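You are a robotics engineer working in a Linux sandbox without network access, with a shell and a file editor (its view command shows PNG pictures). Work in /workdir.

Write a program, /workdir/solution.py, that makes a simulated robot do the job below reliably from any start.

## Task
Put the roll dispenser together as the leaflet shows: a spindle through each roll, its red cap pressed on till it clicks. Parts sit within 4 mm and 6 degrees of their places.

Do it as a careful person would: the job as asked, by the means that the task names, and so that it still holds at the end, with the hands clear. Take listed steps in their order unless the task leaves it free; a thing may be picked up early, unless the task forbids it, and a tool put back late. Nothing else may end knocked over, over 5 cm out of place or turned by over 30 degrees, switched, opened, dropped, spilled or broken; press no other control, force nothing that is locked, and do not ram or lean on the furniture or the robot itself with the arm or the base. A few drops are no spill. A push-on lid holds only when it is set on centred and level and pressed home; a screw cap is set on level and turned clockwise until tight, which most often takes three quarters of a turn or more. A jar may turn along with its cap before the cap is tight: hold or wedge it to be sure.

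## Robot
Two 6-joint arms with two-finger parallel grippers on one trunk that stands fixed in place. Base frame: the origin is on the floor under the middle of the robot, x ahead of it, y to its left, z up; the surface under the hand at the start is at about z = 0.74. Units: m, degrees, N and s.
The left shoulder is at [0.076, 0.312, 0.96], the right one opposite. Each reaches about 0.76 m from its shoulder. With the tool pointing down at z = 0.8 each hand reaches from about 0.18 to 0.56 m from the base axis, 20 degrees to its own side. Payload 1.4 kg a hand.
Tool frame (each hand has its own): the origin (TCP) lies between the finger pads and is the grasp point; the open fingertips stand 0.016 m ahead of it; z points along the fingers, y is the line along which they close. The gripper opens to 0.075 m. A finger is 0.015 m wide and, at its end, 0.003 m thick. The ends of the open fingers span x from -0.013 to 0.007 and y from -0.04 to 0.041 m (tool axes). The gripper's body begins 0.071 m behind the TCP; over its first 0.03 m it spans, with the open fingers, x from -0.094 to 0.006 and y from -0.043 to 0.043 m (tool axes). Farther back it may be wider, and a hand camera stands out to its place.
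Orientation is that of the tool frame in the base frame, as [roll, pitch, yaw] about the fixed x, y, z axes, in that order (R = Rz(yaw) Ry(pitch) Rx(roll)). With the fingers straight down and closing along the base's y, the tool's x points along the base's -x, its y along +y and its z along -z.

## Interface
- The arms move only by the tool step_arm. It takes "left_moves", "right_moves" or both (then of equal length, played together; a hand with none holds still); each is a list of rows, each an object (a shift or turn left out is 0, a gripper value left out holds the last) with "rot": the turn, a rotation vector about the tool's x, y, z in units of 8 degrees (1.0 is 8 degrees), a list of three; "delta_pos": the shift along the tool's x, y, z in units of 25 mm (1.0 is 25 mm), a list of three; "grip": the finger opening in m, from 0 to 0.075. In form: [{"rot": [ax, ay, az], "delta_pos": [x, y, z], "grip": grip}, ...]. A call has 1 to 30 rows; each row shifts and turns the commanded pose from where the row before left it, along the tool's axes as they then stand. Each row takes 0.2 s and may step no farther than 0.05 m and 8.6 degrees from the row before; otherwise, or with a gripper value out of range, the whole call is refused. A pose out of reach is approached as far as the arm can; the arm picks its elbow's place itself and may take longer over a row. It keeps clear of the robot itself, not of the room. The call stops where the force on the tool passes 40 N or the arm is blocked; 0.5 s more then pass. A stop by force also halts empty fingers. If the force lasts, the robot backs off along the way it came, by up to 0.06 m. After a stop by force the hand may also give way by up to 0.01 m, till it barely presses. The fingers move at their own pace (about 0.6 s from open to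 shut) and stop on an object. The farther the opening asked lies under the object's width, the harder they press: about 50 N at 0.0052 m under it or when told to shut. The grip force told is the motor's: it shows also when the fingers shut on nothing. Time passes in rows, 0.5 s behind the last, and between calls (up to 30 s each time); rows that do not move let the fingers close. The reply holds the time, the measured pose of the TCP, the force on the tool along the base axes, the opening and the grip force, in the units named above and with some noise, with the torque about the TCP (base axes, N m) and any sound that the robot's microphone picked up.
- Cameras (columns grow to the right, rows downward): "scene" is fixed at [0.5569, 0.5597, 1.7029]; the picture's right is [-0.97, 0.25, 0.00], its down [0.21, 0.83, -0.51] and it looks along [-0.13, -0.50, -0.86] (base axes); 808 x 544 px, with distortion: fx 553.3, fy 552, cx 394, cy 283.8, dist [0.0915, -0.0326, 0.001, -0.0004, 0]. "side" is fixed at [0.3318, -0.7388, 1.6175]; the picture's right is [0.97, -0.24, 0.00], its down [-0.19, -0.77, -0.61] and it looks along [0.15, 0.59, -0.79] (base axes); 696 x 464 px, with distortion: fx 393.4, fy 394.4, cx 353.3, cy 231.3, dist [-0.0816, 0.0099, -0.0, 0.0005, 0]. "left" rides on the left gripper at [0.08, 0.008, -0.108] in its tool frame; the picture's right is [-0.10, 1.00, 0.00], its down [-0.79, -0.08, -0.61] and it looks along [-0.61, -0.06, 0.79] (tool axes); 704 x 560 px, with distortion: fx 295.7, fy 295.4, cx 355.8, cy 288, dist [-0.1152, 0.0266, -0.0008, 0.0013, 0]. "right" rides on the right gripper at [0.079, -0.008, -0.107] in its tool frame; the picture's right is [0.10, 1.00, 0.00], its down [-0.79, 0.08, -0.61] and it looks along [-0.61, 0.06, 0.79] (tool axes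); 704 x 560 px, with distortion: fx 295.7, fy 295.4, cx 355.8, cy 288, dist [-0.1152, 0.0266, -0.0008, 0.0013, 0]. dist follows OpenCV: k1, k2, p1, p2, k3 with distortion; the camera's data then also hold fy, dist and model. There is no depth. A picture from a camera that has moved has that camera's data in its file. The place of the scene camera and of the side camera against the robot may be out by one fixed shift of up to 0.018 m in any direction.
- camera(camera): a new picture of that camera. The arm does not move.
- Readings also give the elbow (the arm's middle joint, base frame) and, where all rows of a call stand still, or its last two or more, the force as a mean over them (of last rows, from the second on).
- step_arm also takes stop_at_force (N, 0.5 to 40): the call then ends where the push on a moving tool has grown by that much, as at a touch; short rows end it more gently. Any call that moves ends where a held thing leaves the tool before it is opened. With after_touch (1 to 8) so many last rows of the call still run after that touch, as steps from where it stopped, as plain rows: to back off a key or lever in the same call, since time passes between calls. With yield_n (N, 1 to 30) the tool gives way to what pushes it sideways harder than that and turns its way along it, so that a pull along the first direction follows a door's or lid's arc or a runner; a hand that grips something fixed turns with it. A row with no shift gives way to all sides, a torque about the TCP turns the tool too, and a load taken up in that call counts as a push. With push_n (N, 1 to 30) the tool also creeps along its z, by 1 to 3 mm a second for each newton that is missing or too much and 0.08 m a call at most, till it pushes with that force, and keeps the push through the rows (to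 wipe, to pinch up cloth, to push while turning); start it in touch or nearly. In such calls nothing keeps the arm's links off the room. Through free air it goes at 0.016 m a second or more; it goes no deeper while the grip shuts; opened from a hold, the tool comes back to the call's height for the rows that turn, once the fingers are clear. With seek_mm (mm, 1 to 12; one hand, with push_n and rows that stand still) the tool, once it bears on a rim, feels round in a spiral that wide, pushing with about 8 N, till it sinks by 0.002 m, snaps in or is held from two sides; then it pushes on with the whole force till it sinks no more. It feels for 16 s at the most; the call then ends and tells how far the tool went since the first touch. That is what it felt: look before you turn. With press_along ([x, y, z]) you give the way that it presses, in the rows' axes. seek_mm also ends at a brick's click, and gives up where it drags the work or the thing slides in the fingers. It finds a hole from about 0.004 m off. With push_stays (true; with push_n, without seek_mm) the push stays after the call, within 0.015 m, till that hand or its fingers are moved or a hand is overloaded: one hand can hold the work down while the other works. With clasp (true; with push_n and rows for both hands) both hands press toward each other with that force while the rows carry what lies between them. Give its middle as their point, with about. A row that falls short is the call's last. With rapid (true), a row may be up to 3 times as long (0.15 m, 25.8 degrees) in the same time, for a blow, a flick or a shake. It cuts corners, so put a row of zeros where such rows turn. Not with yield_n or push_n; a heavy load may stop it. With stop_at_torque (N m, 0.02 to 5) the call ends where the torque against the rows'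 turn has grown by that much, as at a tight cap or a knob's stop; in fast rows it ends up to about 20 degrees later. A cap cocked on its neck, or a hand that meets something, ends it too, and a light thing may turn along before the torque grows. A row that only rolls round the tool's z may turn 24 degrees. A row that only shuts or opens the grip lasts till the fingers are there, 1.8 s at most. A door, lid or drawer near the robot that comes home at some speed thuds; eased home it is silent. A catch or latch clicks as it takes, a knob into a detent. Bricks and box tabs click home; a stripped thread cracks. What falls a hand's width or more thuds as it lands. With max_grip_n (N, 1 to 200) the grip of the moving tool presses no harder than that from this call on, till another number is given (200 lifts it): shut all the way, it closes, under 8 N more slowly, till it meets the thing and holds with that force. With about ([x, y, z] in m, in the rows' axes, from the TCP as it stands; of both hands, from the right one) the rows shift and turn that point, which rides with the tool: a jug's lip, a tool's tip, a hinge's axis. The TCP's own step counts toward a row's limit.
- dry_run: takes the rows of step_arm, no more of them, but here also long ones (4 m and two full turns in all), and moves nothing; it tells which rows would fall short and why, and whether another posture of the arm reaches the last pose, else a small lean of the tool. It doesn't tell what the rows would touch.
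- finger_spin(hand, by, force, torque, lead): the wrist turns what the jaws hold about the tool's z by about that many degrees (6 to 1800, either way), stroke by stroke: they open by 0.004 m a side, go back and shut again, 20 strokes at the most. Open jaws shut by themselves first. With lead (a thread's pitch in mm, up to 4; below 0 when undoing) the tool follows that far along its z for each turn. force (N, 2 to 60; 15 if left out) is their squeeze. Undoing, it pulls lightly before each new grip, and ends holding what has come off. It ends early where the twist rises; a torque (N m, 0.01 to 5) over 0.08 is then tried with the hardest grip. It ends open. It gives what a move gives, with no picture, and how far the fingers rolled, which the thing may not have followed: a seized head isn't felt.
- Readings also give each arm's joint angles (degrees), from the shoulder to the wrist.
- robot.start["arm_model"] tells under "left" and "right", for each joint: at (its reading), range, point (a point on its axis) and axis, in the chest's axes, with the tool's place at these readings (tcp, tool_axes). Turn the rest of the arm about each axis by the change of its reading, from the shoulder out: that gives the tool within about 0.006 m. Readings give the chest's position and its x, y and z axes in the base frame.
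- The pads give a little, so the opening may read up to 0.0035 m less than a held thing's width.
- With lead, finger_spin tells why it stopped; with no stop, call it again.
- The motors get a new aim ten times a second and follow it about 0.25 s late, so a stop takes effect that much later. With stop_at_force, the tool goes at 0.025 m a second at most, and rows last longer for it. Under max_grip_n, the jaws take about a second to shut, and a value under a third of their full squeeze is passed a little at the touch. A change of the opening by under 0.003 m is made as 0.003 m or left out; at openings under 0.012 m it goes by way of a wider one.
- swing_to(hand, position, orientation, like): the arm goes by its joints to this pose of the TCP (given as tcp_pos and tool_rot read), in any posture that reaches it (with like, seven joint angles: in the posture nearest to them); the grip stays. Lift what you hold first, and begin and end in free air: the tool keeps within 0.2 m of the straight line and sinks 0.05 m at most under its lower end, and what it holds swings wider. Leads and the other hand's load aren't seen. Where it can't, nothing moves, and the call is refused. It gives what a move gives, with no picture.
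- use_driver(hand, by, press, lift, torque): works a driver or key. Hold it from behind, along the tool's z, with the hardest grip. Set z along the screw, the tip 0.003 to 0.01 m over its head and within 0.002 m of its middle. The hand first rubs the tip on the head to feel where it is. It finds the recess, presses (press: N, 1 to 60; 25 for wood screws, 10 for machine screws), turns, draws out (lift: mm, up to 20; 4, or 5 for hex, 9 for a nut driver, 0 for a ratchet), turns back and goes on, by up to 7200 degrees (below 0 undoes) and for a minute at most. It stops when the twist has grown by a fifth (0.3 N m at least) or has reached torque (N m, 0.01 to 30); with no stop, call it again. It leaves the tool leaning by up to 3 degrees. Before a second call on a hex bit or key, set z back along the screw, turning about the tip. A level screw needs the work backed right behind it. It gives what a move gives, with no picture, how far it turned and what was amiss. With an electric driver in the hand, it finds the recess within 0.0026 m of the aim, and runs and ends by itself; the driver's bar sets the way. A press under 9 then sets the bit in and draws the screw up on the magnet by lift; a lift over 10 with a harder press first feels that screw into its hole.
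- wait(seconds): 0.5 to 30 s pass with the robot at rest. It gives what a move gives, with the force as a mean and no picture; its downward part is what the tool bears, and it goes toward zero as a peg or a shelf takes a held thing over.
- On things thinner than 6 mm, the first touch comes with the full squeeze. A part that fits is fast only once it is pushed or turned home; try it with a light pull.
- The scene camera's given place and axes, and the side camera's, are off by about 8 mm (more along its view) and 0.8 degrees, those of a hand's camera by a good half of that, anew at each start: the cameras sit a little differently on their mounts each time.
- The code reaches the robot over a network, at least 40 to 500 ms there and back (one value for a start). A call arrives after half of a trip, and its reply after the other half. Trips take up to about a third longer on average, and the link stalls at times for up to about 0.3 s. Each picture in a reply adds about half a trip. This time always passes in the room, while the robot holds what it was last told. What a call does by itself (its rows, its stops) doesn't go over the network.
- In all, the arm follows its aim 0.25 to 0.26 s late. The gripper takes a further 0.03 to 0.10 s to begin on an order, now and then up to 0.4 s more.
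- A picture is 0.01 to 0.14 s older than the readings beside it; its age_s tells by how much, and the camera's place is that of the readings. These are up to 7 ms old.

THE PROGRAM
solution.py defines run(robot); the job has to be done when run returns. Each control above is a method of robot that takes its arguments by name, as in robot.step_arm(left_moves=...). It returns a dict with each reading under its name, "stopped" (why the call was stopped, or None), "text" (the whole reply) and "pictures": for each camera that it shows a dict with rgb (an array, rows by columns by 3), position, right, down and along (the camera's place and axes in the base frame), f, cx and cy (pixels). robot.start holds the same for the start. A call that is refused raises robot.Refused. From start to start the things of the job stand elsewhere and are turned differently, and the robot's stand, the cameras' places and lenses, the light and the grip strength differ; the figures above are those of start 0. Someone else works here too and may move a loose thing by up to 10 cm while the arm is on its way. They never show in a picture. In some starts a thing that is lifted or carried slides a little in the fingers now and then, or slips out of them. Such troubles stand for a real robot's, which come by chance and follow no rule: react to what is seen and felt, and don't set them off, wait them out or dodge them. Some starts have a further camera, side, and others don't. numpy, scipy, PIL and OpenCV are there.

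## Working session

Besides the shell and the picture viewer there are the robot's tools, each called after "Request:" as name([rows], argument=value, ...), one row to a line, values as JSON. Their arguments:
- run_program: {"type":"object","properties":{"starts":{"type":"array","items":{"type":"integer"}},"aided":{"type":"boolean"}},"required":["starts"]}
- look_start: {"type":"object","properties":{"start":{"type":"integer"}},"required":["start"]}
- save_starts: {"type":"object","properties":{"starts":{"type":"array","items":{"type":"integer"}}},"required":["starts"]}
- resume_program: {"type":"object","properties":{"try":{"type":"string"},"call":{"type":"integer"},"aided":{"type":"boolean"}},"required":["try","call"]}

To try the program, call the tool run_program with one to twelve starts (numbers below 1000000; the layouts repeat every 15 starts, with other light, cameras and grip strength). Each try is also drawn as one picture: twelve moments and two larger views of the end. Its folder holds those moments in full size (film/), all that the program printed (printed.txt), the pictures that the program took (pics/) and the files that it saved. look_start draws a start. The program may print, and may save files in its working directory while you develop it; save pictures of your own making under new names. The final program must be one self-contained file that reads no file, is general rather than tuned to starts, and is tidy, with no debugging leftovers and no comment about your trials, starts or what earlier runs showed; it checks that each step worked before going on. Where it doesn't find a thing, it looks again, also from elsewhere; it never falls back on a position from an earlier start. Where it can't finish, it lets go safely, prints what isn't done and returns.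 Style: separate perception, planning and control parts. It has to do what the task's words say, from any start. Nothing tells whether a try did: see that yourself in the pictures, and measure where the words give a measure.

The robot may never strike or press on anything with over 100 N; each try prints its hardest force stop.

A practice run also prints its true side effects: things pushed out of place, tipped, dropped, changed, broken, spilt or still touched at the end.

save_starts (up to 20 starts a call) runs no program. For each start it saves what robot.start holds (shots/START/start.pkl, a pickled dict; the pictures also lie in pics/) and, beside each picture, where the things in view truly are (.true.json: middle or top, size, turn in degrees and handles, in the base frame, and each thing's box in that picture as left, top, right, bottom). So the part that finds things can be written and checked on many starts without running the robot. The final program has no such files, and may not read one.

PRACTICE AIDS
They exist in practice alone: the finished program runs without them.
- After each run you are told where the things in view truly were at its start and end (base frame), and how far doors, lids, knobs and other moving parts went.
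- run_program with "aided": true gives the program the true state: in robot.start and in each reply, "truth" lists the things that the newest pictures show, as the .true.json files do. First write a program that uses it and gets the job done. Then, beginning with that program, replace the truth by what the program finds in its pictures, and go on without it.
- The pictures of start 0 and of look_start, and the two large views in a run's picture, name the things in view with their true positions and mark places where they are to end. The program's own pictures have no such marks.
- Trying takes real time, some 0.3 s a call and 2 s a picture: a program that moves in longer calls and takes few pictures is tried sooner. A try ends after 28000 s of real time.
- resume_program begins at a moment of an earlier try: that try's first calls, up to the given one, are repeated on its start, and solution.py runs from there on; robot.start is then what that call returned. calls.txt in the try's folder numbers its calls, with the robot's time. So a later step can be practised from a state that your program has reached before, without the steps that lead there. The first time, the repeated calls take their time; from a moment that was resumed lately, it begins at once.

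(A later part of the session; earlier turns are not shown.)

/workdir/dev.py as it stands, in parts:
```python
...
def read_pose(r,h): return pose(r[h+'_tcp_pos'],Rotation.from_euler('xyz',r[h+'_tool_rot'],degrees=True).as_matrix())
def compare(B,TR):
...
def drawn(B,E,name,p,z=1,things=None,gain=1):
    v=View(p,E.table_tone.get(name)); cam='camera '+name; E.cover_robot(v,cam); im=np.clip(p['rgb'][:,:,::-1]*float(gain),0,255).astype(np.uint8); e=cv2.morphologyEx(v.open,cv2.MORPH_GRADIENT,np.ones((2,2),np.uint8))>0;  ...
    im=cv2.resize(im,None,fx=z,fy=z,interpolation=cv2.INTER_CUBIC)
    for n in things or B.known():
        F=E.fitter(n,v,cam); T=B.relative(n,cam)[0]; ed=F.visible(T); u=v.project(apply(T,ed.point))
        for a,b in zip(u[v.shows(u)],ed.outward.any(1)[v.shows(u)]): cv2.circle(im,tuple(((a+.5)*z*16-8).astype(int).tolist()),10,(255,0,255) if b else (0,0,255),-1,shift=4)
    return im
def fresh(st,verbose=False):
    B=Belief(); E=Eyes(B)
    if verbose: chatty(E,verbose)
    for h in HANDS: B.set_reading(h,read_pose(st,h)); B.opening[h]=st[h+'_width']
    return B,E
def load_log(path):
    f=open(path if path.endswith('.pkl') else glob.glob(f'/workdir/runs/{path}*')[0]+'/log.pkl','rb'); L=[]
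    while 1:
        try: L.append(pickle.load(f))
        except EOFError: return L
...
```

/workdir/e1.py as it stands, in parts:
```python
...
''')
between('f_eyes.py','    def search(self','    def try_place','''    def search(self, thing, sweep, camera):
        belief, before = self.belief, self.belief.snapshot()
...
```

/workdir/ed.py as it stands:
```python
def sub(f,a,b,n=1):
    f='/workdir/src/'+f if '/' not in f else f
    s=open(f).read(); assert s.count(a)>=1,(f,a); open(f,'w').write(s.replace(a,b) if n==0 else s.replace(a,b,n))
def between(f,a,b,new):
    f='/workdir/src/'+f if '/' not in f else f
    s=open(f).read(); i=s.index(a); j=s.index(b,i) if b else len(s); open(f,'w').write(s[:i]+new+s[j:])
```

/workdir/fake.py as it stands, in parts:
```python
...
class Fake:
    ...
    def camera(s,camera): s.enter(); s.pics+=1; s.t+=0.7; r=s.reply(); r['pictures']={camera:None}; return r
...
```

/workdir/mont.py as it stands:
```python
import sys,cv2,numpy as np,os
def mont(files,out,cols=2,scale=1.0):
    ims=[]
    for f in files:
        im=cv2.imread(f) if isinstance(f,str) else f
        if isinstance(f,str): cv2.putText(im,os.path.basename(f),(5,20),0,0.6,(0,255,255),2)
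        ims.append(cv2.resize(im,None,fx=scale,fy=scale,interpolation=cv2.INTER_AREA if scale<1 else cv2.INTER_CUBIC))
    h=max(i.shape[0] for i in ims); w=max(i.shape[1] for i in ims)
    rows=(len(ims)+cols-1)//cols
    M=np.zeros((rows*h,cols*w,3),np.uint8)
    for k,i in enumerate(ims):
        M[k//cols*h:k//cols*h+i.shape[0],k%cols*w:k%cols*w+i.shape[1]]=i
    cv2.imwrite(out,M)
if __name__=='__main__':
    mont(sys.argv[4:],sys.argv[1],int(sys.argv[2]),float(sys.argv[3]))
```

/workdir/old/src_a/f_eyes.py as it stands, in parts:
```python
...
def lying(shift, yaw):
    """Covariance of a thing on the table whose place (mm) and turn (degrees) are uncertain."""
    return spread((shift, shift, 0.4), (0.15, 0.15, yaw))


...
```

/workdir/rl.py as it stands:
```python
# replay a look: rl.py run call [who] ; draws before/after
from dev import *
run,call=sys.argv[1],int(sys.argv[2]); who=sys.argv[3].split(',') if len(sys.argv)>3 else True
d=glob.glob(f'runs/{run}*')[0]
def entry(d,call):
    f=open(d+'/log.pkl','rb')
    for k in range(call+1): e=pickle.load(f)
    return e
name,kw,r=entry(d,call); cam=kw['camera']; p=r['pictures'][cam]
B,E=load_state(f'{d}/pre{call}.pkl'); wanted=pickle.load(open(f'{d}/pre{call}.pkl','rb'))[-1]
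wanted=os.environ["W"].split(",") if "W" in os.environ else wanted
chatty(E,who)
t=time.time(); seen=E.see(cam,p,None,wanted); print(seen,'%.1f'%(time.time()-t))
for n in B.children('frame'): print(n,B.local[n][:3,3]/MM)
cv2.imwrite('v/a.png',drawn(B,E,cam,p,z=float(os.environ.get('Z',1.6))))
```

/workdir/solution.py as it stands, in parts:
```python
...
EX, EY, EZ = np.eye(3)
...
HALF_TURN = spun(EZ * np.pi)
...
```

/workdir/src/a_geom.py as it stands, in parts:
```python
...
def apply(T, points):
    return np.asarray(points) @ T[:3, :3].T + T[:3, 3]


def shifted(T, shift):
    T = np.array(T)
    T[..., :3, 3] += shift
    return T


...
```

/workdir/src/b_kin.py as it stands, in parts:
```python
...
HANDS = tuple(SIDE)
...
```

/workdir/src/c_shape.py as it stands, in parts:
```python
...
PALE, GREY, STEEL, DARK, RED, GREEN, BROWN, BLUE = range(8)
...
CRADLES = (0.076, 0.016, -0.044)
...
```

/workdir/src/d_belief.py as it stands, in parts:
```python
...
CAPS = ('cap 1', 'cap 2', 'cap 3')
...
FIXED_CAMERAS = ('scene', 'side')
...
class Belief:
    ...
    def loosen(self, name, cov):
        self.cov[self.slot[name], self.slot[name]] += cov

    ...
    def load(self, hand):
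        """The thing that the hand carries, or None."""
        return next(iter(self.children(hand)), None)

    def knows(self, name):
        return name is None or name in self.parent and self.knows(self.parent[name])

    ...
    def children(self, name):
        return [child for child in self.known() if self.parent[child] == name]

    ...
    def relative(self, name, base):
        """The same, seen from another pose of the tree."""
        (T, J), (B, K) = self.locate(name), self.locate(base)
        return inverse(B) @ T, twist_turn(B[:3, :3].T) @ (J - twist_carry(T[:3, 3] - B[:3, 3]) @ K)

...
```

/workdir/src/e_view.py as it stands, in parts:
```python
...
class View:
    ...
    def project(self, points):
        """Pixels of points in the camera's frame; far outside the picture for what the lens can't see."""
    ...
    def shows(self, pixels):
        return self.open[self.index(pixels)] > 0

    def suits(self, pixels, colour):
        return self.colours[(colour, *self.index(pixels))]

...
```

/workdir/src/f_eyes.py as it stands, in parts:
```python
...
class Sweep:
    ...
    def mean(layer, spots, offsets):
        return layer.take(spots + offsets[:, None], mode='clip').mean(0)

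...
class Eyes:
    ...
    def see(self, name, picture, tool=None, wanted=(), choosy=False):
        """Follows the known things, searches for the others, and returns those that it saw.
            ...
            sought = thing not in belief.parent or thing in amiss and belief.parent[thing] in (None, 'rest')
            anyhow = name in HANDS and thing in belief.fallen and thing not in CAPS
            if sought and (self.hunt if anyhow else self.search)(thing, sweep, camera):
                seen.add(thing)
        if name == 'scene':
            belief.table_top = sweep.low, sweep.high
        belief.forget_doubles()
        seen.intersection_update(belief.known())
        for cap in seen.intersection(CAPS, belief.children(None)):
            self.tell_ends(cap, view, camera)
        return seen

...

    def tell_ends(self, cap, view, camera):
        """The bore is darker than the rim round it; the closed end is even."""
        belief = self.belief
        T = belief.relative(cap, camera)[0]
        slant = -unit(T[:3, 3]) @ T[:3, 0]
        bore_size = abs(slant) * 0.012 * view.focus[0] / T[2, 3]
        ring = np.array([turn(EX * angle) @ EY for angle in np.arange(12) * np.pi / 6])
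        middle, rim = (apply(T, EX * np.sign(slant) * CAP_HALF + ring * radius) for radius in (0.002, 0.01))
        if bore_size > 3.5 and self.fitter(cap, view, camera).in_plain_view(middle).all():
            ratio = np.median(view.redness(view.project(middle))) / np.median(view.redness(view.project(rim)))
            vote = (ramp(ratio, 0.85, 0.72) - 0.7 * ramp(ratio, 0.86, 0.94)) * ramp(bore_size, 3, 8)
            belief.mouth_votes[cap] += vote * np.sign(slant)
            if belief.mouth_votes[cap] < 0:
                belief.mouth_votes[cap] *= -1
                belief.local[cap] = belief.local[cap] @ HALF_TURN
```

```bash
cd /workdir; grep LOOK runs/040_start178/trace.txt | head -9 | cut -c1-200; for d in runs/03[4-9]* runs/040*; do grep -H -m1 -oE 'frame:[-0-9,]+/-?1[5-8][0-9] ' $d/trace.txt 2>/dev/null; done; cat > t106.py <<'E'
from dev import *
d=glob.glob(f'runs/{sys.argv[1]}*')[0]; L=load_log(d+'/log.pkl'); st=L[0][2]
B,E=fresh(st,['frame']); ims=[]
for cam in [c for c in ('scene','side','left','right') if c in st['pictures']]:
    print(cam); E.see(cam,st['pictures'][cam],read_pose(st,cam) if cam in HANDS else None); print(compare(B,st['truth']))
    if cam in FIXED_CAMERAS: ims.append(drawn(B,E,cam,st['pictures'][cam],z=2,things=['frame'] if B.knows('frame') else ['leaflet']))
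cv2.imwrite('v/a.png',ims[0])
E
python3 t106.py 040_start178 2>&1 | cut -c1-200 | head -50
```

```text
3 LOOK scene by look_from_afar 0.8s frame:34,-6,0/180 rest:3,-9,0/0 green:0,-3,0/1 white:1,-3,0/0 brown:1,-3,0/0 bar:5,-9,0/0 s1:3,-10,0/0 s2:3,-9,1/0 s3:3,-9,-1/0 c1:0,-2,0/0 c2:0,-4,0/-3 c3:0,-5,0/-
4 LOOK side by look_from_afar 0.9s frame:34,-6,0/-180 rest:3,-9,0/0 green:0,-3,0/1 white:1,-3,0/0 brown:1,-3,0/0 bar:4,-10,0/0 s1:3,-10,0/0 s2:3,-9,1/0 s3:3,-8,-1/0 c1:0,-2,0/1 c2:0,-4,0/-3 c3:0,-5,-1
6 LOOK right by survey 1.1s frame:33,-2,0/180 rest:1,-3,0/0 white:1,1,0/0 brown:0,1,0/0 s1:1,-4,0/0 s2:1,-3,0/0 s3:1,-2,-1/0
8 LOOK right by survey 1.1s frame:33,-2,0/180 rest:1,-3,0/0 white:1,0,0/0 brown:0,0,0/0 bar:2,-5,0/0 s1:1,-4,0/0 s2:1,-3,0/-1 s3:0,-2,-1/0
10 LOOK left by survey 1.2s frame:31,-1,0/180 green:-3,1,0/1 white:-1,1,0/0 brown:-1,1,0/0 bar:1,-4,0/0 s3:-1,-2,-1/0 c1:-2,2,0/1 c2:-3,1,0/-3 c3:-2,0,-1/-4
13 LOOK left by survey 1.3s frame:30,-1,0/180 rest:0,-2,0/0 green:-3,1,0/0 white:-1,2,0/0 brown:-1,1,0/0 bar:1,-3,0/0 s2:0,-2,1/0 s3:2,-7,0/0 c1:-2,3,0/1 c2:-3,2,0/-3 c3:-2,1,0/-3
15 LOOK scene by look_from_afar 1.0s frame:31,-1,0/180 rest:-1,-2,0/0 green:-3,1,0/0 white:-1,2,0/0 brown:-2,1,0/0 bar:1,-4,0/0 s1:-1,-3,0/0 s2:0,-2,1/0 s3:1,-5,1/0 c1:-2,3,0/1 c2:-3,2,0/-3 c3:-2,1,0/
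16 LOOK side by look_from_afar 1.0s frame:31,-1,0/180 rest:-1,-3,0/0 green:-3,2,0/0 white:-1,2,0/0 brown:-2,1,0/0 bar:1,-4,0/0 s1:-1,-4,0/0 s2:0,-2,0/0 s3:0,-4,1/0 c1:-2,3,0/1 c2:-3,2,0/-2 c3:-2,1,0/-
18 LOOK left by confirm 0.8s frame:31,-1,0/180 white:-1,2,0/0 brown:-2,1,0/0
runs/040_start178/trace.txt:frame:34,-6,0/180 
scene
    frame scene sd13.6 1232 m0.49 c0.83 e161 sh1.00 surp 2.3 [624.47  16.57 734.88] 91
    frame scene sd13.6 1245 m0.70 c0.87 e595 sh1.00 surp 2.7 [622.17  36.25 739.3 ] 89
    frame scene sd13.6 1046 m0.38 c0.87 e-44 sh0.99 surp 3.5 [615.99  -4.72 740.45] -173
    frame scene sd13.6 1045 m0.38 c0.84 e-46 sh0.99 surp 0.2 [614.57  -7.12 741.27] -174
    frame scene sd13.6 1161 m0.67 c1.00 e503 sh0.96 surp 7.3 [591.86  32.45 735.43] -91
    frame scene sd13.6 1070 m0.40 c0.88 e-44 sh1.00 surp 0.5 [609.    -8.42 742.56] -5
    frame scene sd13.6 1086 m0.39 c0.88 e-45 sh1.00 surp 0.2 [608.74  -6.92 741.66] -6
leaflet:(0.742 0.115 -94) frame:53/-179 rest:29/0 green roll:- white:20/0 brown:19/0 bar:30/0 s1:29/0 s2:28/0 s3:27/0 c1:17/0 c2:18/1 c3:20/176
side
    frame side sd33.0 1155 m0.43 c0.93 e51 sh1.00 surp 8.2 [565.39  44.52 743.18] 90
    frame side sd3.5 1152 m0.61 c0.83 e402 sh1.00 surp 0.6 [605.6   41.05 740.16] 89
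    frame side sd17.3 1052 m0.67 c0.85 e442 sh0.98 surp 43.6 [608.51  43.35 739.99] 91
leaflet:(0.725 0.121 -95) frame:35/179 rest:9/0 green:3/1 white:4/0 brown:3/0 bar:10/0 s1:10/0 s2:9/0 s3:8/0 c1:3/1 c2:3/1 c3:6/170
left
    frame left sd53.9 732 m0.46 c0.78 e55 sh0.68 surp 2.2 [587.01  55.15 704.49] 89
    frame left sd2.1 457 m0.55 c1.00 e104 sh0.43 surp 0.8 [604.26  39.51 740.29] 89
    frame left sd17.1 433 m0.59 c1.00 e122 sh0.43 surp 29.8 [605.8   32.79 739.92] 91
    frame left sd3.6 458 m0.53 c1.00 e92 sh0.43 surp 0.7 [604.25  39.96 740.45] 89
    frame left sd1.6 459 m0.54 c1.00 e100 sh0.43 surp 0.5 [603.96  39.25 740.13] 89
    frame left sd17.0 430 m0.59 c1.00 e123 sh0.42 surp 31.5 [605.23  32.81 739.92] 91
leaflet:(0.724 0.119 -95) frame:35/179 rest:9/0 green:5/0 white:4/0 brown:5/0 bar:10/0 s1:10/0 s2:9/0 s3:9/0 c1:3/0 c2:5/-7 c3:7/172
right
    frame right sd54.5 523 m0.41 c0.99 e-6 sh0.53 surp 2.4 [581.3   55.91 711.36] 90
    frame right sd1.6 504 m0.52 c1.00 e91 sh0.52 surp 1.3 [604.84  40.21 740.52] 89
    frame right sd17.0 488 m0.27 c0.95 e-110 sh0.50 surp 1189.7 [573.65  41.26 740.98] 90
leaflet:(0.724 0.120 -95) frame:35/179 rest:9/0 green:3/0 white:4/0 brown:4/0 bar:10/0 s1:11/0 s2:9/0 s3:9/0 c1:2/0 c2:4/-4 c3:5/-4
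```

View /workdir/v/a.png

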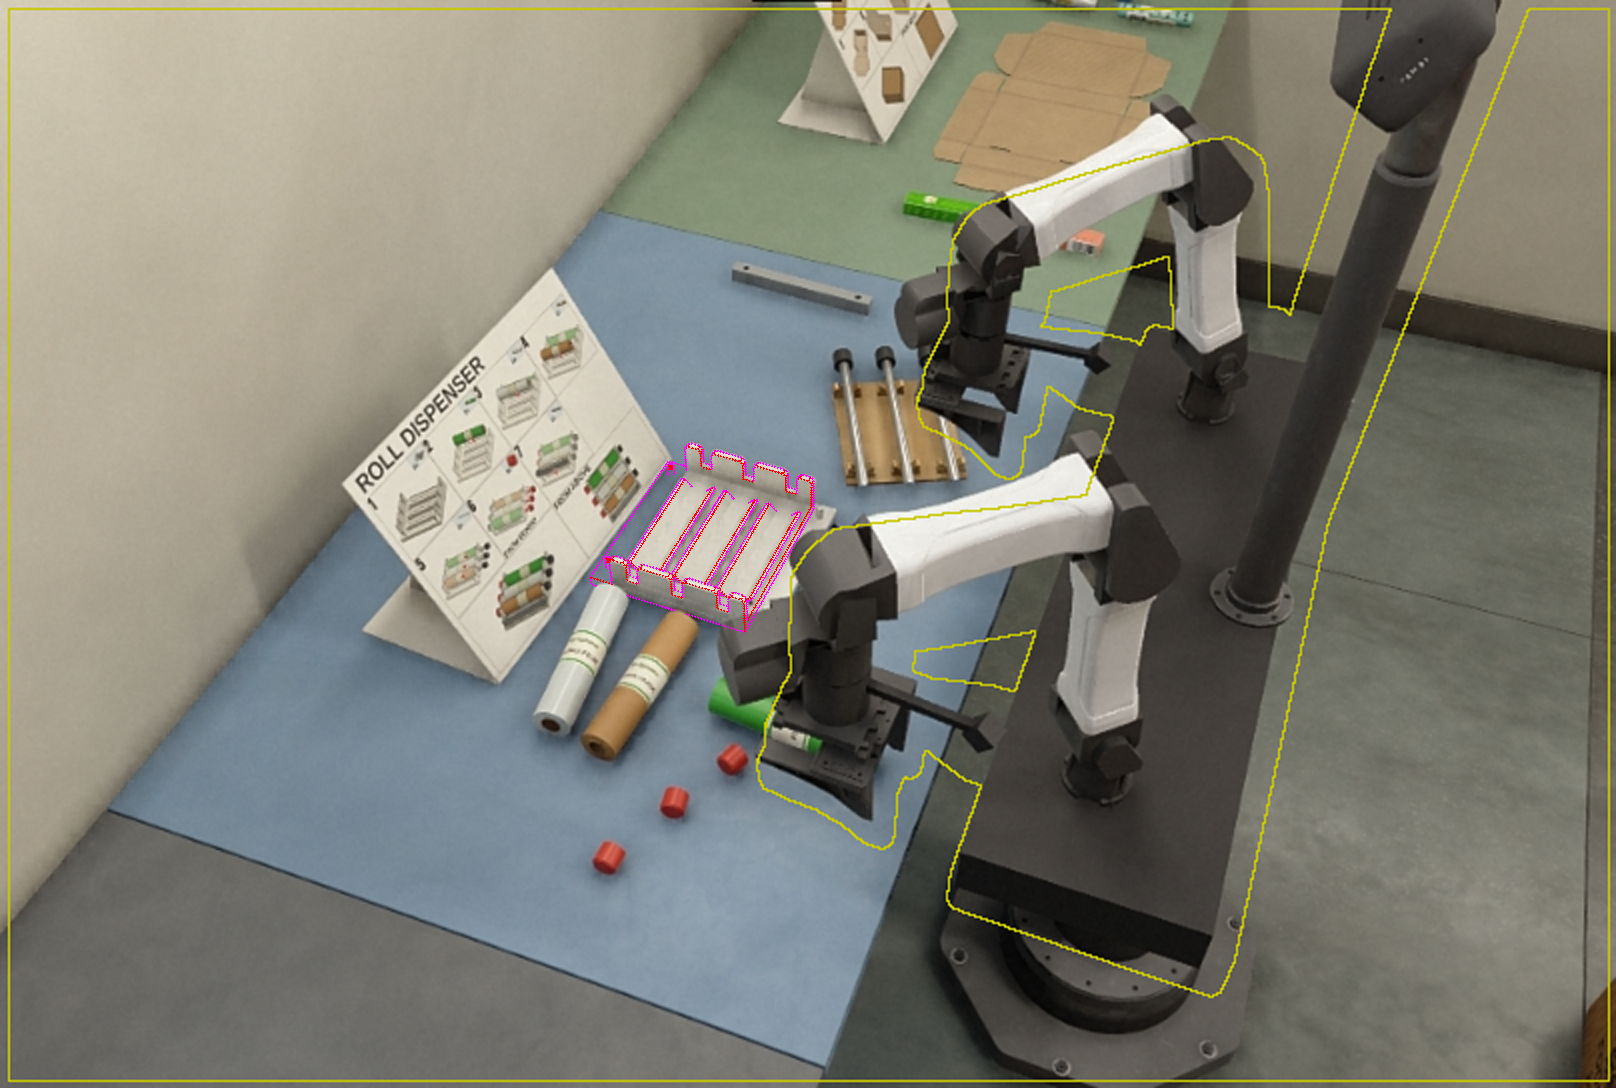

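```bash
cd /workdir; sed -n 160,235p src/c_shape.py; grep -n "HALF_TURN\b.*=\|BOTH_WAYS.*=" src/*.py; cat v/t24a.txt | tail -n +3 | cut -c1-150 | tail -50
```

```text
UPRIGHT = turn(EY * -np.pi / 2)
CRADLES = (0.076, 0.016, -0.044)
AXIS_HEIGHT, WALL, PLATE_TOP, PEG_ROW = 0.0355, 0.113, 0.013, -0.089
REST_SLOTS = [pose((0.011, y, 0.021)) for y in (-0.06, 0.0, 0.06)]
SPINDLE_HALF, KNOB_FACE, CAP_HALF = 0.133, 0.111, 0.012


def on_axis(cradle, x=0.0, up=0.0):
    """A pose on a cradle's axis, in the frame's own axes."""
    return pose((x, CRADLES[cradle], AXIS_HEIGHT + up))


def frame_shape():
    """Origin under the plate's middle, x toward the knobs, y away from the pegs."""
    shape = Shape(4.0).hull(lattice((-113, 113), (-104, 104), (0, 13)), GREY)
    ends = [-74] + [y / MM + d for y in CRADLES[::-1] for d in (-7.5, 7.5)] + [104]
    for side in (1, -1):
        xs = (side * 105, side * 113)
        shape.hull(lattice(xs, (-74, 104), (13, 28.4)), GREY)
        for a, b in zip(ends[::2], ends[1::2]):
            shape.prism(xs, [(a, 28.4), (b, 28.4), (b, 54), (b - 4, 58), (a + 4, 58), (a, 54)], GREY)
        peg = pose((side * 0.09, PEG_ROW, 0), UPRIGHT)
        shape.turned([(13, 4, GREY), (28, 4, GREY), (31, 2.3, GREY), (31, 0, GREY)], peg)
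        for y in CRADLES:
            rail = [(y / MM + side * d, z) for d, z in [(9.5, 13), (20, 24.1), (24.1, 24.1), (13, 13)]]
            shape.prism((-80, 80), rail, GREY)
    shape.patch((-107, 0, 107), range(-60, 101, 32), [12], PALE)
    return shape.patch(range(-99, 100, 33), [-95], [12], PALE).done()


def roll_shape(colour):
    """A card core, and a pale label with two green stripes round the middle."""
    wrapper = GREY if colour == PALE else colour
    label = [(-25.3, 22, GREY), (-23, 22, GREEN), (-20, 22, GREY), (20, 22, GREEN), (23, 22, GREY), (25.3, 22, wrapper)]
    profile = [(-70, 12, BROWN), (-100, 12, BROWN), (-100, 22, wrapper), *(label[1:-1] if colour == PALE else label),
               (100, 22, wrapper), (100, 12, BROWN), (70, 12, BROWN)]
    return Shape().turned(profile).patch((-92, -65, -38, 38, 65, 92), (-14, 14), [0], colour).done()


def with_spindle(shape, T):
    """x points from the tip to the knob."""
    shaft = [(-133, 0), (-133, 3.1), (-128.4, 6), (111, 6)]
    knob = [(111, 6), (111, 12.6), (112, 13.6), (132, 13.6), (133, 12.6), (133, 0)]
    return shape.turned([(x, r, STEEL) for x, r in shaft], T).turned([(x, r, DARK) for x, r in knob], T)


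def spindle_shape():
    shape = with_spindle(Shape(), np.eye(4))
    return shape.patch(range(-125, 101, 25), [0], [0], GREY).patch((117, 127), (-7, 7), [0], DARK).done()


def cap_shape():
    """x points out of the bore."""
    profile = [(-12, 0), (-12, 12), (-10.2, 13.8), (12, 13.8), (12, 0)]
    return Shape().turned([(x, r, RED) for x, r in profile]).patch((-8, 8), (-9, 0, 9), [0], RED).done()


def bar_shape():
    shape = Shape(4.0).hull(lattice((-110, 110), (-10, 10), (-11, 11)), GREY)
    for x, side in itertools.product((-0.09, 0.09), (1, -1)):
        hole = pose((x, 0, 0), turn(EY * side * np.pi / 2))
        shape.turned([(11, 6, GREY), (11, 5, GREY), (6, 5, GREY)], hole).corners.pop()
    return shape.patch(range(-105, 106, 30), (-5, 5), [0], GREY).done()


@functools.lru_cache(maxsize=None)
def rest_shape(loaded=False):
    """Origin under the board's middle; the spindles lie along x, in three pairs of V blocks."""
    shape = Shape(4.0).hull(lattice((-100, 100), (-80, 80), (0, 5)), BROWN)
    for x, y, side in itertools.product((-80, 80), (-60, 0, 60), (1, -1)):
        section = [(2, 5), (2, 15), (12, 24), (16, 22), (16, 5)]
        shape.bulk([(x + dx, y + side * dy, z) for dx in (-6, 6) for dy, z in section])
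    shape.patch(range(-90, 91, 45), (-75, -30, 30, 75), [5], BROWN)
    if loaded:
        for slot in REST_SLOTS:
src/a_geom.py:52:HALF_TURN = spun(EZ * np.pi)
src/a_geom.py:53:BOTH_WAYS = (np.eye(4), HALF_TURN)
```

```bash
cd /workdir; python3 - <<'E'
from ed import *
sub('f_eyes.py','''        for cap in seen.intersection(CAPS, belief.children(None)):
            self.tell_ends(cap, view, camera)
''','''        if 'frame' in seen and not belief.children('frame'):
            self.tell_front(view, camera)
        for cap in seen.intersection(CAPS, belief.children(None)):
            self.tell_ends(cap, view, camera)
''')
sub('f_eyes.py','''    def tell_ends(self, cap, view, camera):''','''    def tell_front(self, view, camera):
        """But for the pegs' ledge, the frame looks the same turned round; bare table there shows that it is."""
        belief, turned = self.belief, shifted(HALF_TURN, EY * 2 * CRADLES[1])
        T, ledge = belief.relative('frame', camera)[0], belief.shapes['frame'].patches[1][0]
        pixels = view.project(np.array([apply(T, ledge), apply(T @ turned, ledge)]))
        bare, bare_if_turned = (view.suits(pixels, BLUE) * view.shows(pixels)).mean(1)
        if bare > 0.4 and bare_if_turned < 0.15:
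            belief.local['frame'] = belief.local['frame'] @ turned
            belief.loosen('frame', lying(2, 0.5))

    def tell_ends(self, cap, view, camera):''')
E
cat > t107.py <<'E'
from dev import *
import inspect
for d in sys.argv[1:]:
    f=open(d+'/log.pkl','rb'); st=pickle.load(f)[2]
    B,E=fresh(st); out=[]
    old=E.tell_front
    def tf(view,camera):
        turned=shifted(HALF_TURN, EY * 2 * CRADLES[1]); T, ledge = B.relative('frame', camera)[0], B.shapes['frame'].patches[1][0]
        pixels = view.project(np.array([apply(T, ledge), apply(T @ turned, ledge)]))
        out.append('%s %.1f/%.1f'%(camera[7:9],*(view.suits(pixels, BLUE) * view.shows(pixels)).mean(1))); old(view,camera)
    E.tell_front=tf
    for cam in [c for c in ('scene','side','left','right') if c in st['pictures']]:
        E.see(cam,st['pictures'][cam],read_pose(st,cam) if cam in HANDS else None)
    print(d[5:],out,[x for x in compare(B,st.get('truth') or []).split() if x.startswith('frame')],flush=True)
E
python3 t107.py runs/040_start* 2>&1 | cut -c1-200;  cat v/t24a.txt | tail -n +3 | cut -c1-150 | tail -50
```

```text
040_start152 ['sc 0.0/1.0', 'si 0.0/1.0', 'le 0.0/0.3', 'ri 0.0/0.7'] ['frame:7/0']
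040_start165 ['si 0.0/1.0', 'le 0.0/0.4', 'ri 0.0/1.0'] ['frame:8/0']
040_start171 ['sc 0.0/1.0', 'si 0.0/1.0', 'le 0.0/0.0', 'ri 0.0/0.9'] ['frame:7/0']
040_start175 ['sc 0.0/1.0', 'si 0.0/1.0', 'le 0.0/0.9', 'ri 0.0/0.9'] ['frame:7/0']
040_start177 ['si 0.0/1.0', 'le 0.0/0.3', 'ri 0.0/0.0'] ['frame:4/0']
040_start178 ['sc 1.0/0.0', 'si 0.0/1.0', 'le 0.0/0.0', 'ri 0.0/0.0'] ['frame:5/0']
040_start179 ['si 0.0/0.9', 'le 0.0/0.5', 'ri 0.0/0.6'] ['frame:10/0']
040_start181 ['sc 0.0/1.0', 'si 0.0/1.0', 'le 0.0/0.0', 'ri 0.0/0.0'] ['frame:5/0']
040_start183 ['sc 0.0/1.0', 'si 0.0/1.0', 'le 0.0/0.3', 'ri 0.0/0.7'] ['frame:6/0']
040_start184 ['sc 0.0/0.7', 'si 0.0/0.3', 'le 0.0/0.0', 'ri 0.0/0.0'] ['frame:3/0']
040_start185 ['sc 0.0/1.0', 'si 0.0/1.0', 'le 0.0/0.0', 'ri 0.0/1.0'] ['frame:10/0']
040_start188 ['sc 0.0/0.9', 'si 0.0/1.0', 'le 0.0/0.6', 'ri 0.0/0.9'] ['frame:1/0']
040_start152 76 left + {'s3'} -  lost   0.6s
040_start152 119 right +  -  lost  ['white 6'] 0.8s
040_start152 163 right +  -  lost  ['brown 6'] 0.9s
040_start165 13 left + {'s2'} -  lost   1.0s
040_start165 151 right +  -  lost ['spindle 3']  4.6s
040_start165 364 left + {'s1'} -  lost   0.8s
040_start165 391 right +  -  lost  ['bar 10'] 1.1s
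040_start165 500 right + {'bar'} -  lost   0.8s
040_start178 45 scene +  -  lost  ['rest 24', 's1 17', 's2 23', 's3 31'] 4.1s
040_start178 65 left +  -  lost  ['s1 11'] 0.5s
040_start178 284 right + {'white'} -  lost   0.8s
040_start179 71 left +  -  lost  ['white 7'] 1.0s
040_start179 234 left +  -  lost  ['s3 8'] 0.7s
040_start179 391 right +  -  lost  ['bar 5'] 13.8s
040_start184 437 right + {'bar'} -  lost   2.5s
153 looks 1.3948235371533562 rss MB 324.992
```

```bash
cd /workdir; grep -E "s2:|====|TROUBLE" runs/040_start178/trace.txt | awk '$1+0>=40 || /====|TROUBLE/' | sed -E 's/(frame|green|white|brown|bar|c[123]):[^ ]+ ?//g' | cut -c1-150 | head -40; python3 rl.py 040_start178 46 "spindle 2,spindle 1,spindle 3" 2>&1 | grep -v Deprec | cut -c1-150 | head -30
```

```text
==== place_frame() after call 16 t35
==== place_frame() after call 16 t35
==== place_frame() after call 29 t72
TROUBLE Trouble('a move was stopped in row 3 (left hand): the force on the tool passed its limit at 40 N (the readings are from after the stop); the c
46 LOOK side by take_stock 0.6s rest:-1,-1,0/0 s1:0,-3,1/0 s2:1,-3,1/-180 s3:-1,-5,-3/22 
==== place_frame() after call 46 t111
50 LOOK left by confirm 4.3s rest:-1,-1,0/0 s2:1,-4,1/-180
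65 LOOK left by confirm 0.4s rest:-2,-1,0/0 s1:-5,7,0/1 s2:-1,-3,2/-180
==== place_frame() after call 65 t157
==== seat_roll(0,) after call 78 t180
80 LOOK left by confirm 0.7s rest:-2,-1,0/0 s2:-1,-3,1/-180 s3:-1,-5,1/22 
==== seat_roll(1,) after call 93 t201
==== seat_roll(2,) after call 113 t233
==== fit_spindle() after call 129 t261
131 LOOK right by confirm 0.5s rest:-3,-1,0/0 s1:-5,-3,-2/1 s2:-2,-2,1/-180
133 LOOK right by confirm 0.4s s1:-5,-3,-2/1 s2:-2,-2,1/-180 s3:-3,-2,1/21
140 LOOK left by line_up 0.8s rest:-3,-1,0/0 s1:-3,-1,-1/-1 s2:-2,-2,1/-180 s3:-3,-2,0/21
143 LOOK left by line_up 0.8s rest:-3,-1,0/0 s1:-4,-1,-2/1 s2:-2,-2,1/-180 s3:-3,-2,1/21
==== adjust('white roll', 1) after call 162 t308
==== fit_spindle() after call 173 t327
175 LOOK right by confirm 0.4s s2:-2,-2,1/-180 s3:-3,0,1/21
182 LOOK left by line_up 0.9s rest:-3,-1,0/0 s1:-3,0,0/-1 s2:-3,-3,-3/-15 s3:-3,0,1/21
185 LOOK left by line_up 0.9s rest:-3,-1,0/0 s1:-3,0,0/-1 s2:-3,-1,-1/-1 s3:-4,0,1/21
187 LOOK left by line_up 0.8s rest:-3,-1,0/0 s1:-4,1,-1/-1 s2:-3,1,1/-2 s3:-4,0,0/21 
207 LOOK right by confirm 0.9s rest:-3,-1,0/0 s1:-4,1,-1/-1 s2:-5,0,0/1
==== adjust('brown roll', 2) after call 207 t375
210 LOOK left by confirm 0.7s s2:-5,0,0/0
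218 LOOK left by confirm 0.8s s2:-5,0,0/0
==== adjust('brown roll', 2) after call 218 t392
220 LOOK left by confirm 0.7s s2:-6,0,0/1
230 LOOK left by confirm 0.8s s2:-6,0,0/1
==== fit_spindle() after call 230 t406
241 LOOK left by line_up 0.9s rest:-4,-2,0/0 s1:-4,1,0/0 s2:-5,0,0/1 s3:-3,0,3/-1
246 LOOK left by line_up 0.8s rest:-4,-2,0/0 s1:-4,0,0/0 s2:-5,0,0/1 s3:-4,2,3/-5
265 LOOK right by confirm 1.0s rest:-4,-2,0/0 s1:-4,-1,0/0 s2:-4,-1,0/1 s3:-3,0,0/0
==== adjust('green roll', 0) after call 265 t453
269 LOOK left by confirm 0.9s s2:-5,0,0/1 s3:-3,0,0/-1
==== fit_cap() after call 276 t475
284 LOOK right by confirm 1.0s rest:-4,-2,0/0 s1:-4,1,0/0 s2:-5,1,0/1 s3:-3,-1,1/-1
290 LOOK left by press_cap 0.8s s1:-4,0,0/0 s2:-5,0,0/0 s3:-4,0,1/1 
  B,E=load_state(f'{d}/pre{call}.pkl'); wanted=pickle.load(open(f'{d}/pre{call}.pkl','rb'))[-1]
    spindle 1 side sd1.6 217 m0.87 c0.96 e170 sh1.00 surp 0.9 [ 408.55 -281.14  761.75] -74
    spindle 2 side sd1.4 215 m0.88 c0.98 e172 sh1.00 surp 3.3 [ 466.16 -264.35  761.99] -75
    spindle 3 side sd1.5 215 m0.33 c0.69 e-16 sh1.00 surp 2.4 [ 525.87 -249.99  762.35] -75
    spindle 3 side sd10.5 218 m0.74 c0.96 e126 sh0.99 surp 202.3 [ 528.8  -250.65  762.07] -78
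{'spindle 2', 'leaflet', 'bar', 'spindle 1', 'spindle 3', 'cap 3', 'cap 2', 'frame', 'white roll', 'green roll', 'brown roll', 'cap 1', 'rest'} 1.0
```

View /workdir/v/a.png

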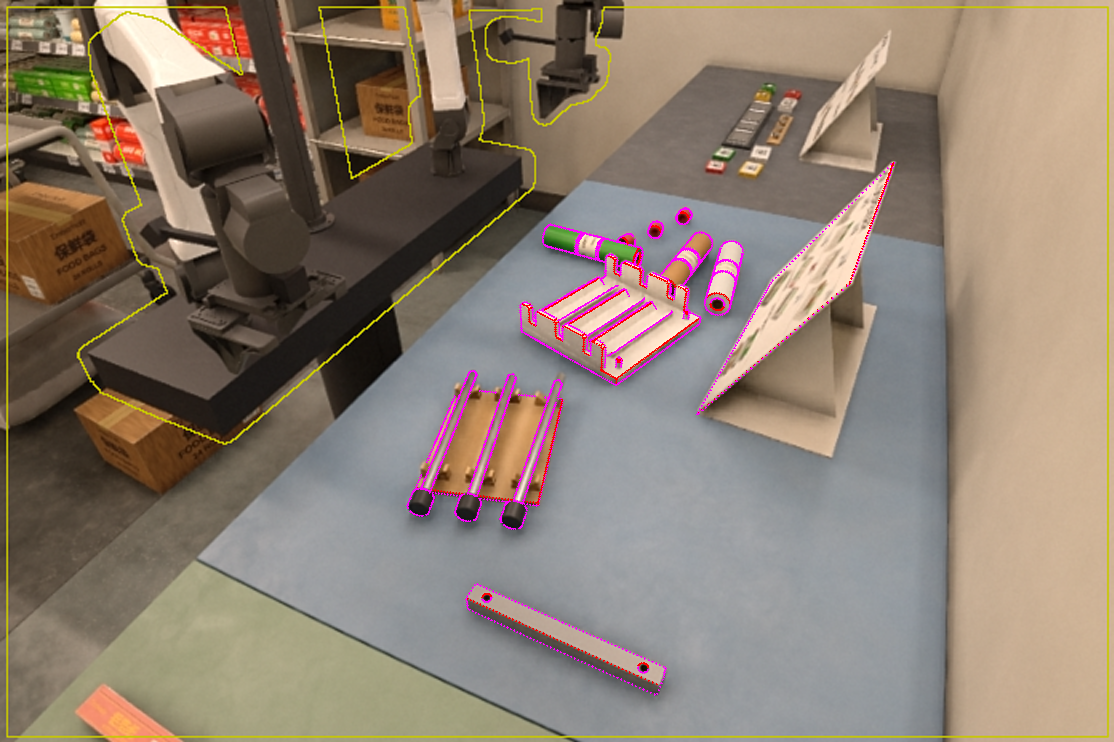

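```bash
cd /workdir; for r in 184 175; do sed -n '/==== fit_bar/,/==== inspect/p' runs/040_start$r/trace.txt | sed -E 's/(green|white|brown|rest|[sc][123]):[^ ]+ ?//g; s/push0 on frame//' | cut -c1-165 | head -42; echo; done
```

```text
==== fit_bar() after call 354 t620
  355 t625 approach>go>travel R n10 at[ 280 -558  823] F[ 1 -1  0] w35.9 lead[0 0 0 0 0 0] push0   
356 LOOK right by confirm 0.2s bar:1,-4,0/0
  357 t627 close_in>descend>line R n3 at[ 284 -568  794] F[0 1 1] w35.9 lead[ 0  0  0 -1 -1  0] push0   
  358 t628 descend>settle>line R n1 at[ 285 -568  790] F[-1  1  1] w35.9 lead[ 0  0  0  0 -1  0] push0   
  359 t629 close_in>descend>line R n3 at[ 290 -575  763] F[-1  0  0] w35.9 lead[ 0  0  0 -1 -1  0] push0   
  360 t630 take>close_in>grip R n1 at[ 290 -576  762] F[-2  1  1] w19.2 lead[ 0  0  0  0 -1  0] push0   
  361 t632 fetch>lift>line R n5 at[ 291 -576  821] F[ 1 -1 -2] w19.2 lead[ 0  0  0  0 -1  0] push0   
  362 t636 park>retire>travel L n17 at[265 418 969] F[2 0 2] w41.8 lead[ 0  1 -1  0  0  0] push0   
  363 t640 line_up>go>travel R n17 at[ 265 -206  829] F[-2 -1  0] w19.2 lead[ 0  1  0 -1  0  0]  [-88.2 -88.4  76.3] [ 91.8 -89.5  76.9]  
364 LOOK right by line_up 0.8s frame:0,-1,1/0 bar:2,3,-1/0
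  365 t643 settle_load>settle>line R n1 at[ 265 -209  827] F[ 0  0 -1] w19.2 lead[ 0  1  0 -1  0  0]  [-90.9 -87.6  74.2] [ 89.1 -87.9  74.2]  
  366 t644 settle_load>settle>line R n1 at[ 264 -210  827] F[1 1 0] w19.2 lead[0 1 0 0 0 0]  [-89.6 -88.3  73.9] [ 90.4 -88.5  73.9]  
  367 t645 method>fit_bar>line R n3 at[ 263 -211  806] F[1 0 1] w19.2 lead[ 0  1  0 -1  0  0]  [-88.7 -89.   52.8] [ 91.3 -89.1  53.2]  
368 LOOK right by fit_bar 0.9s frame:0,-1,1/0 bar:1,3,-1/1
  369 t647 method>fit_bar>line R n2 at[ 263 -209  798] F[ 1 -1  0] w19.2 lead[ 0  1  0 -1  0  0]  [-90.3 -90.4  45.1] [ 89.7 -89.5  44.6]  
  370 t648 settle_load>settle>line R n1 at[ 264 -209  798] F[-1 -1 -1] w19.2 lead[0 1 0 0 0 0]  [-90.3 -88.8  45.1] [ 89.7 -89.1  44.5]  
  371 t650 method>fit_bar>line R n3 at[ 262 -210  791] F[-2 -2 29] w19.2 lead[ 0  2  0 -2  0  0]  [-88.8 -90.   37.3] [ 91.2 -90.6  38.3]  
  372 t652 fit_bar>feel_for>line R n5 at[ 262 -210  791] F[-4 -4 26] w19.2 lead[ 0  2  0 -2  0  0]  [-88.7 -89.8  37.5] [ 91.3 -90.7  37.5]  
  373 t654 fit_bar>feel_for>line R n8 at[ 263 -210  790] F[-5 -4 24] w19.2 lead[ 0  2  0 -2 -1  0]  [-89.5 -90.1  37.3] [ 90.5 -90.4  37. ]  
  374 t655 method>fit_bar>line R n2 at[ 262 -210  804] F[ 0 -1 -2] w19.2 lead[0 1 0 0 0 0]  [-89.4 -90.7  51.8] [ 90.6 -90.6  50.7]  
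375 LOOK right by fit_bar 1.2s frame:0,-1,1/0 bar:1,3,-2/0
  376 t658 method>fit_bar>line R n2 at[ 264 -210  800] F[ 0 -1  0] w19.2 lead[ 0  1  0 -1  0  0]  [-89.9 -88.6  46.3] [ 90.1 -88.9  47. ]  
  377 t659 settle_load>settle>line R n1 at[ 264 -210  798] F[0 0 0] w19.2 lead[ 0  1  0 -1  0  0]  [-89.8 -88.8  45.1] [ 90.2 -88.9  45.2]  
  378 t660 method>fit_bar>line R n3 at[ 263 -211  790] F[-4 -2 30] w19.2 lead[ 0  2  0 -3  0  0]  [-88.5 -89.2  36.1] [ 91.5 -89.8  37.4]  
  379 t662 fit_bar>feel_for>line R n5 at[ 263 -211  790] F[-5 -4 31] w19.2 lead[ 0  2  0 -2  0  0]  [-88.6 -89.5  36.3] [ 91.4 -90.   37. ]  
  381 t665 method>fit_bar>line R n4 at[ 264 -209  792] F[-3 -2 17] w19.2 lead[0 0 0 0 0 0]  [-90.6 -88.6  39.2] [ 89.4 -88.9  39. ]  
TROUBLE Trouble('a move was stopped in row 2 (right hand): the force on the tool passed its limit at 53 N (the readings are from after the stop); the commanded pose 
  382 t666 attempt>empty_hand>exert L n1 at[265 418 969] F[ 0 -1  0] w41.8 lead[0 0 0 0 0 0] push0   
  383 t667 attempt>empty_hand>exert R n1 at[ 264 -209  792] F[-2 -1 17] w19.2 lead[0 0 0 0 0 0]  [-90.6 -88.6  39.2] [ 89.4 -88.9  39. ]  
  385 t672 empty_hand>set_down_here>line R n2 at[ 264 -209  792] F[-2 -1 18] w19.2 lead[0 0 0 0 0 0] push0   
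TROUBLE Trouble('a move was stopped in row 2 (right hand): the force on the tool passed its limit at 46 N (the readings are from after the stop); the commanded pose 
  386 t677 park>retire>travel R n19 at[ 270 -420  966] F[ 0  0 -1] w19.4 lead[ 0 -1  0  0  0  0] push0   
387 LOOK scene by take_stock 1.3s frame:-1,-2,1/0 
388 LOOK side by take_stock 1.4s frame:-1,-2,1/0 
==== look_for_fallen('bar',) after call 388 t677
389 LOOK scene by look_from_afar 1.1s frame:-1,-2,1/0 
390 LOOK side by look_from_afar 1.2s frame:-1,-2,1/0 
  391 t686 look_at>go>travel R n6 at[ 253 -232  943] F[ 0 -1  0] w75.0 lead[ 0 -1  0  0  0 -1] push0   thud
392 LOOK right by look_at 9.6s frame:-1,-2,1/0 bar:1,-3,0/0 
==== adjust('brown roll', 2) after call 392 t686
  393 t698 approach>go>travel R n6 at[ 304 -225  848] F[0 1 0] w53.0 lead[ 0 -1  0  0  0  0] push0   

==== fit_bar() after call 377 t556
  378 t562 approach>go>travel R n14 at[ 583 -245  826] F[-6  0  1] w35.7 lead[0 0 1 0 0 0] push0   
379 LOOK right by confirm 0.2s bar:9,-2,0/0
  380 t563 go>settle>line R n2 at[ 583 -239  821] F[-6  0  0] w35.7 lead[0 0 0 0 0 0] push0   
381 RETAKE right 0.3s
383 LOOK right by confirm 1.0s bar:9,-3,0/1
  384 t569 approach>go>travel R n4 at[ 526 -246  821] F[ 4  1 -1] w35.7 lead[ 0  0  1 -1  0  0] push0   
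385 LOOK right by confirm 0.2s bar:9,-3,0/1
  386 t571 close_in>descend>line R n3 at[ 535 -249  792] F[-1 -1  2] w35.7 lead[ 0  0  0 -1  0  0] push0   
  387 t571 descend>settle>line R n1 at[ 536 -250  788] F[0 0 0] w35.7 lead[0 1 0 0 0 0] push0   
  388 t573 close_in>descend>line R n3 at[ 544 -253  758] F[-2  1  0] w35.7 lead[0 0 0 0 0 0] push0   
  389 t573 descend>settle>line R n1 at[ 547 -252  759] F[-3  1  1] w35.7 lead[ 0  0  1 -1  0  0] push0   
  390 t574 descend>settle>line R n1 at[ 544 -252  758] F[4 1 0] w35.7 lead[ 0  0  1 -1  0  0] push0   
  391 t575 descend>settle>line R n1 at[ 544 -253  759] F[-1  0 -1] w35.7 lead[ 0  0  1 -1  0  0] push0   
  392 t576 take>close_in>grip R n1 at[ 545 -253  761] F[-1  0  0] w19.2 lead[0 0 0 0 0 0] push0   
  393 t578 carry>lift>line R n5 at[ 543 -253  817] F[-1  0 -2] w19.2 lead[0 0 0 0 0 0] push0   
  394 t582 lay_down>go>travel R n14 at[ 251 -143  812] F[ 1  1 -1] w19.0 lead[ 0  0  1 -1  0  0] push0   
395 LOOK right by lay_down 0.6s frame:5,-2,1/0 bar:8,-2,-1/0 
  396 t584 carry>lay_down>line R n3 at[ 250 -146  773] F[0 0 1] w19.0 lead[ 0  0  1 -1  0  0] push0   
  397 t585 carry>lay_down>line R n2 at[ 250 -144  758] F[0 0 4] w19.0 lead[ 0  1  0 -1  0  0] push0   
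  398 t586 lay_down>let_go>grip R n1 at[ 249 -144  757] F[0 1 1] w36.0 lead[ 0  0  0 -1  0  0] push0   
  399 t587 let_go>back_off>line R n5 at[ 250 -165  819] F[-1  0 -2] w36.0 lead[0 0 0 0 0 0] push0   
400 LOOK right by confirm 0.5s frame:5,-2,0/0 bar:7,-3,0/0
  401 t591 park>retire>travel R n12 at[ 270 -419  970] F[-2  1 -1] w36.0 lead[0 0 0 0 0 0] push0   
  402 t597 approach>go>travel L n24 at[249 -95 829] F[-1  3  0] w36.0 lead[ 0  1  0 -1  0  0] push0   
403 LOOK left by confirm 0.3s bar:7,-3,0/0
  404 t598 close_in>descend>line L n3 at[ 250 -106  791] F[-1  2  1] w36.0 lead[0 1 0 0 1 0] push0   
  405 t599 close_in>descend>line L n3 at[ 249 -116  762] F[-2  4  2] w36.0 lead[0 1 0 0 1 0] push0   
  406 t600 take>close_in>grip L n1 at[ 249 -117  762] F[0 2 0] w19.0 lead[0 1 0 0 1 0] push0   
  407 t602 fetch>lift>line L n5 at[ 250 -117  819] F[ 0  1 -1] w19.0 lead[0 0 0 0 1 0] push0   
  408 t608 line_up>go>travel L n24 at[262 339 826] F[-2 -1  0] w19.0 lead[ 0  0  0 -1  1  0]  [ 90.1 -92.7  75. ] [-89.9 -91.4  75. ]  
409 LOOK left by line_up 1.0s frame:5,-1,0/0 bar:5,-3,1/1
  410 t610 settle_load>settle>line L n1 at[268 341 825] F[ 0  0 -1] w19.0 lead[ 0  0  0 -1  1  0]  [ 90.7 -85.9  74.3] [-89.3 -87.2  73.8]  
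  411 t610 settle_load>settle>line L n1 at[266 341 824] F[1 0 0] w19.0 lead[ 0  0  0 -1  1  0]  [ 90.1 -87.5  73.5] [-89.9 -88.3  73.3]  
  412 t612 method>fit_bar>line L n3 at[264 340 803] F[ 0 -1  1] w19.0 lead[ 0  0  0 -1  0  0]  [ 91.1 -90.2  52.3] [-88.9 -90.6  51.1]  
413 LOOK left by fit_bar 0.8s frame:5,-2,0/0 bar:5,-4,2/0
  414 t614 method>fit_bar>line L n2 at[266 341 794] F[0 0 0] w19.0 lead[ 0  0  0 -1  1  0]  [ 90.9 -89.   45. ] [-89.1 -89.1  43.3]  
  415 t614 settle_load>settle>line L n1 at[266 341 795] F[ 2  1 -2] w19.0 lead[ 0  0  0 -1  1  0]  [ 90.8 -88.9  44.9] [-89.2 -88.4  44.4]  
  416 t615 settle_load>settle>line L n1 at[266 342 795] F[ 1  1 -2] w19.0 lead[0 0 0 0 1 0]  [ 90.2 -88.9  44.8] [-89.7 -88.1  45.3]  
  417 t616 settle_load>settle>line L n1 at[265 342 795] F[-2  0  0] w19.0 lead[ 0  0  0 -1  0  0]  [ 89.7 -89.5  44.7] [-90.3 -89.8  45.5]  
  419 t620 method>fit_bar>line L n3 at[261 342 794] F[0 0 0] w19.0 lead[0 0 0 0 0 0]  [ 90.2 -94.2  44.1] [-89.8 -94.1  44.2]  
TROUBLE Trouble('a move was stopped in row 3 (left hand): the force on the tool passed its limit at 41 N (the readings are from after the stop); the commanded pose i
```

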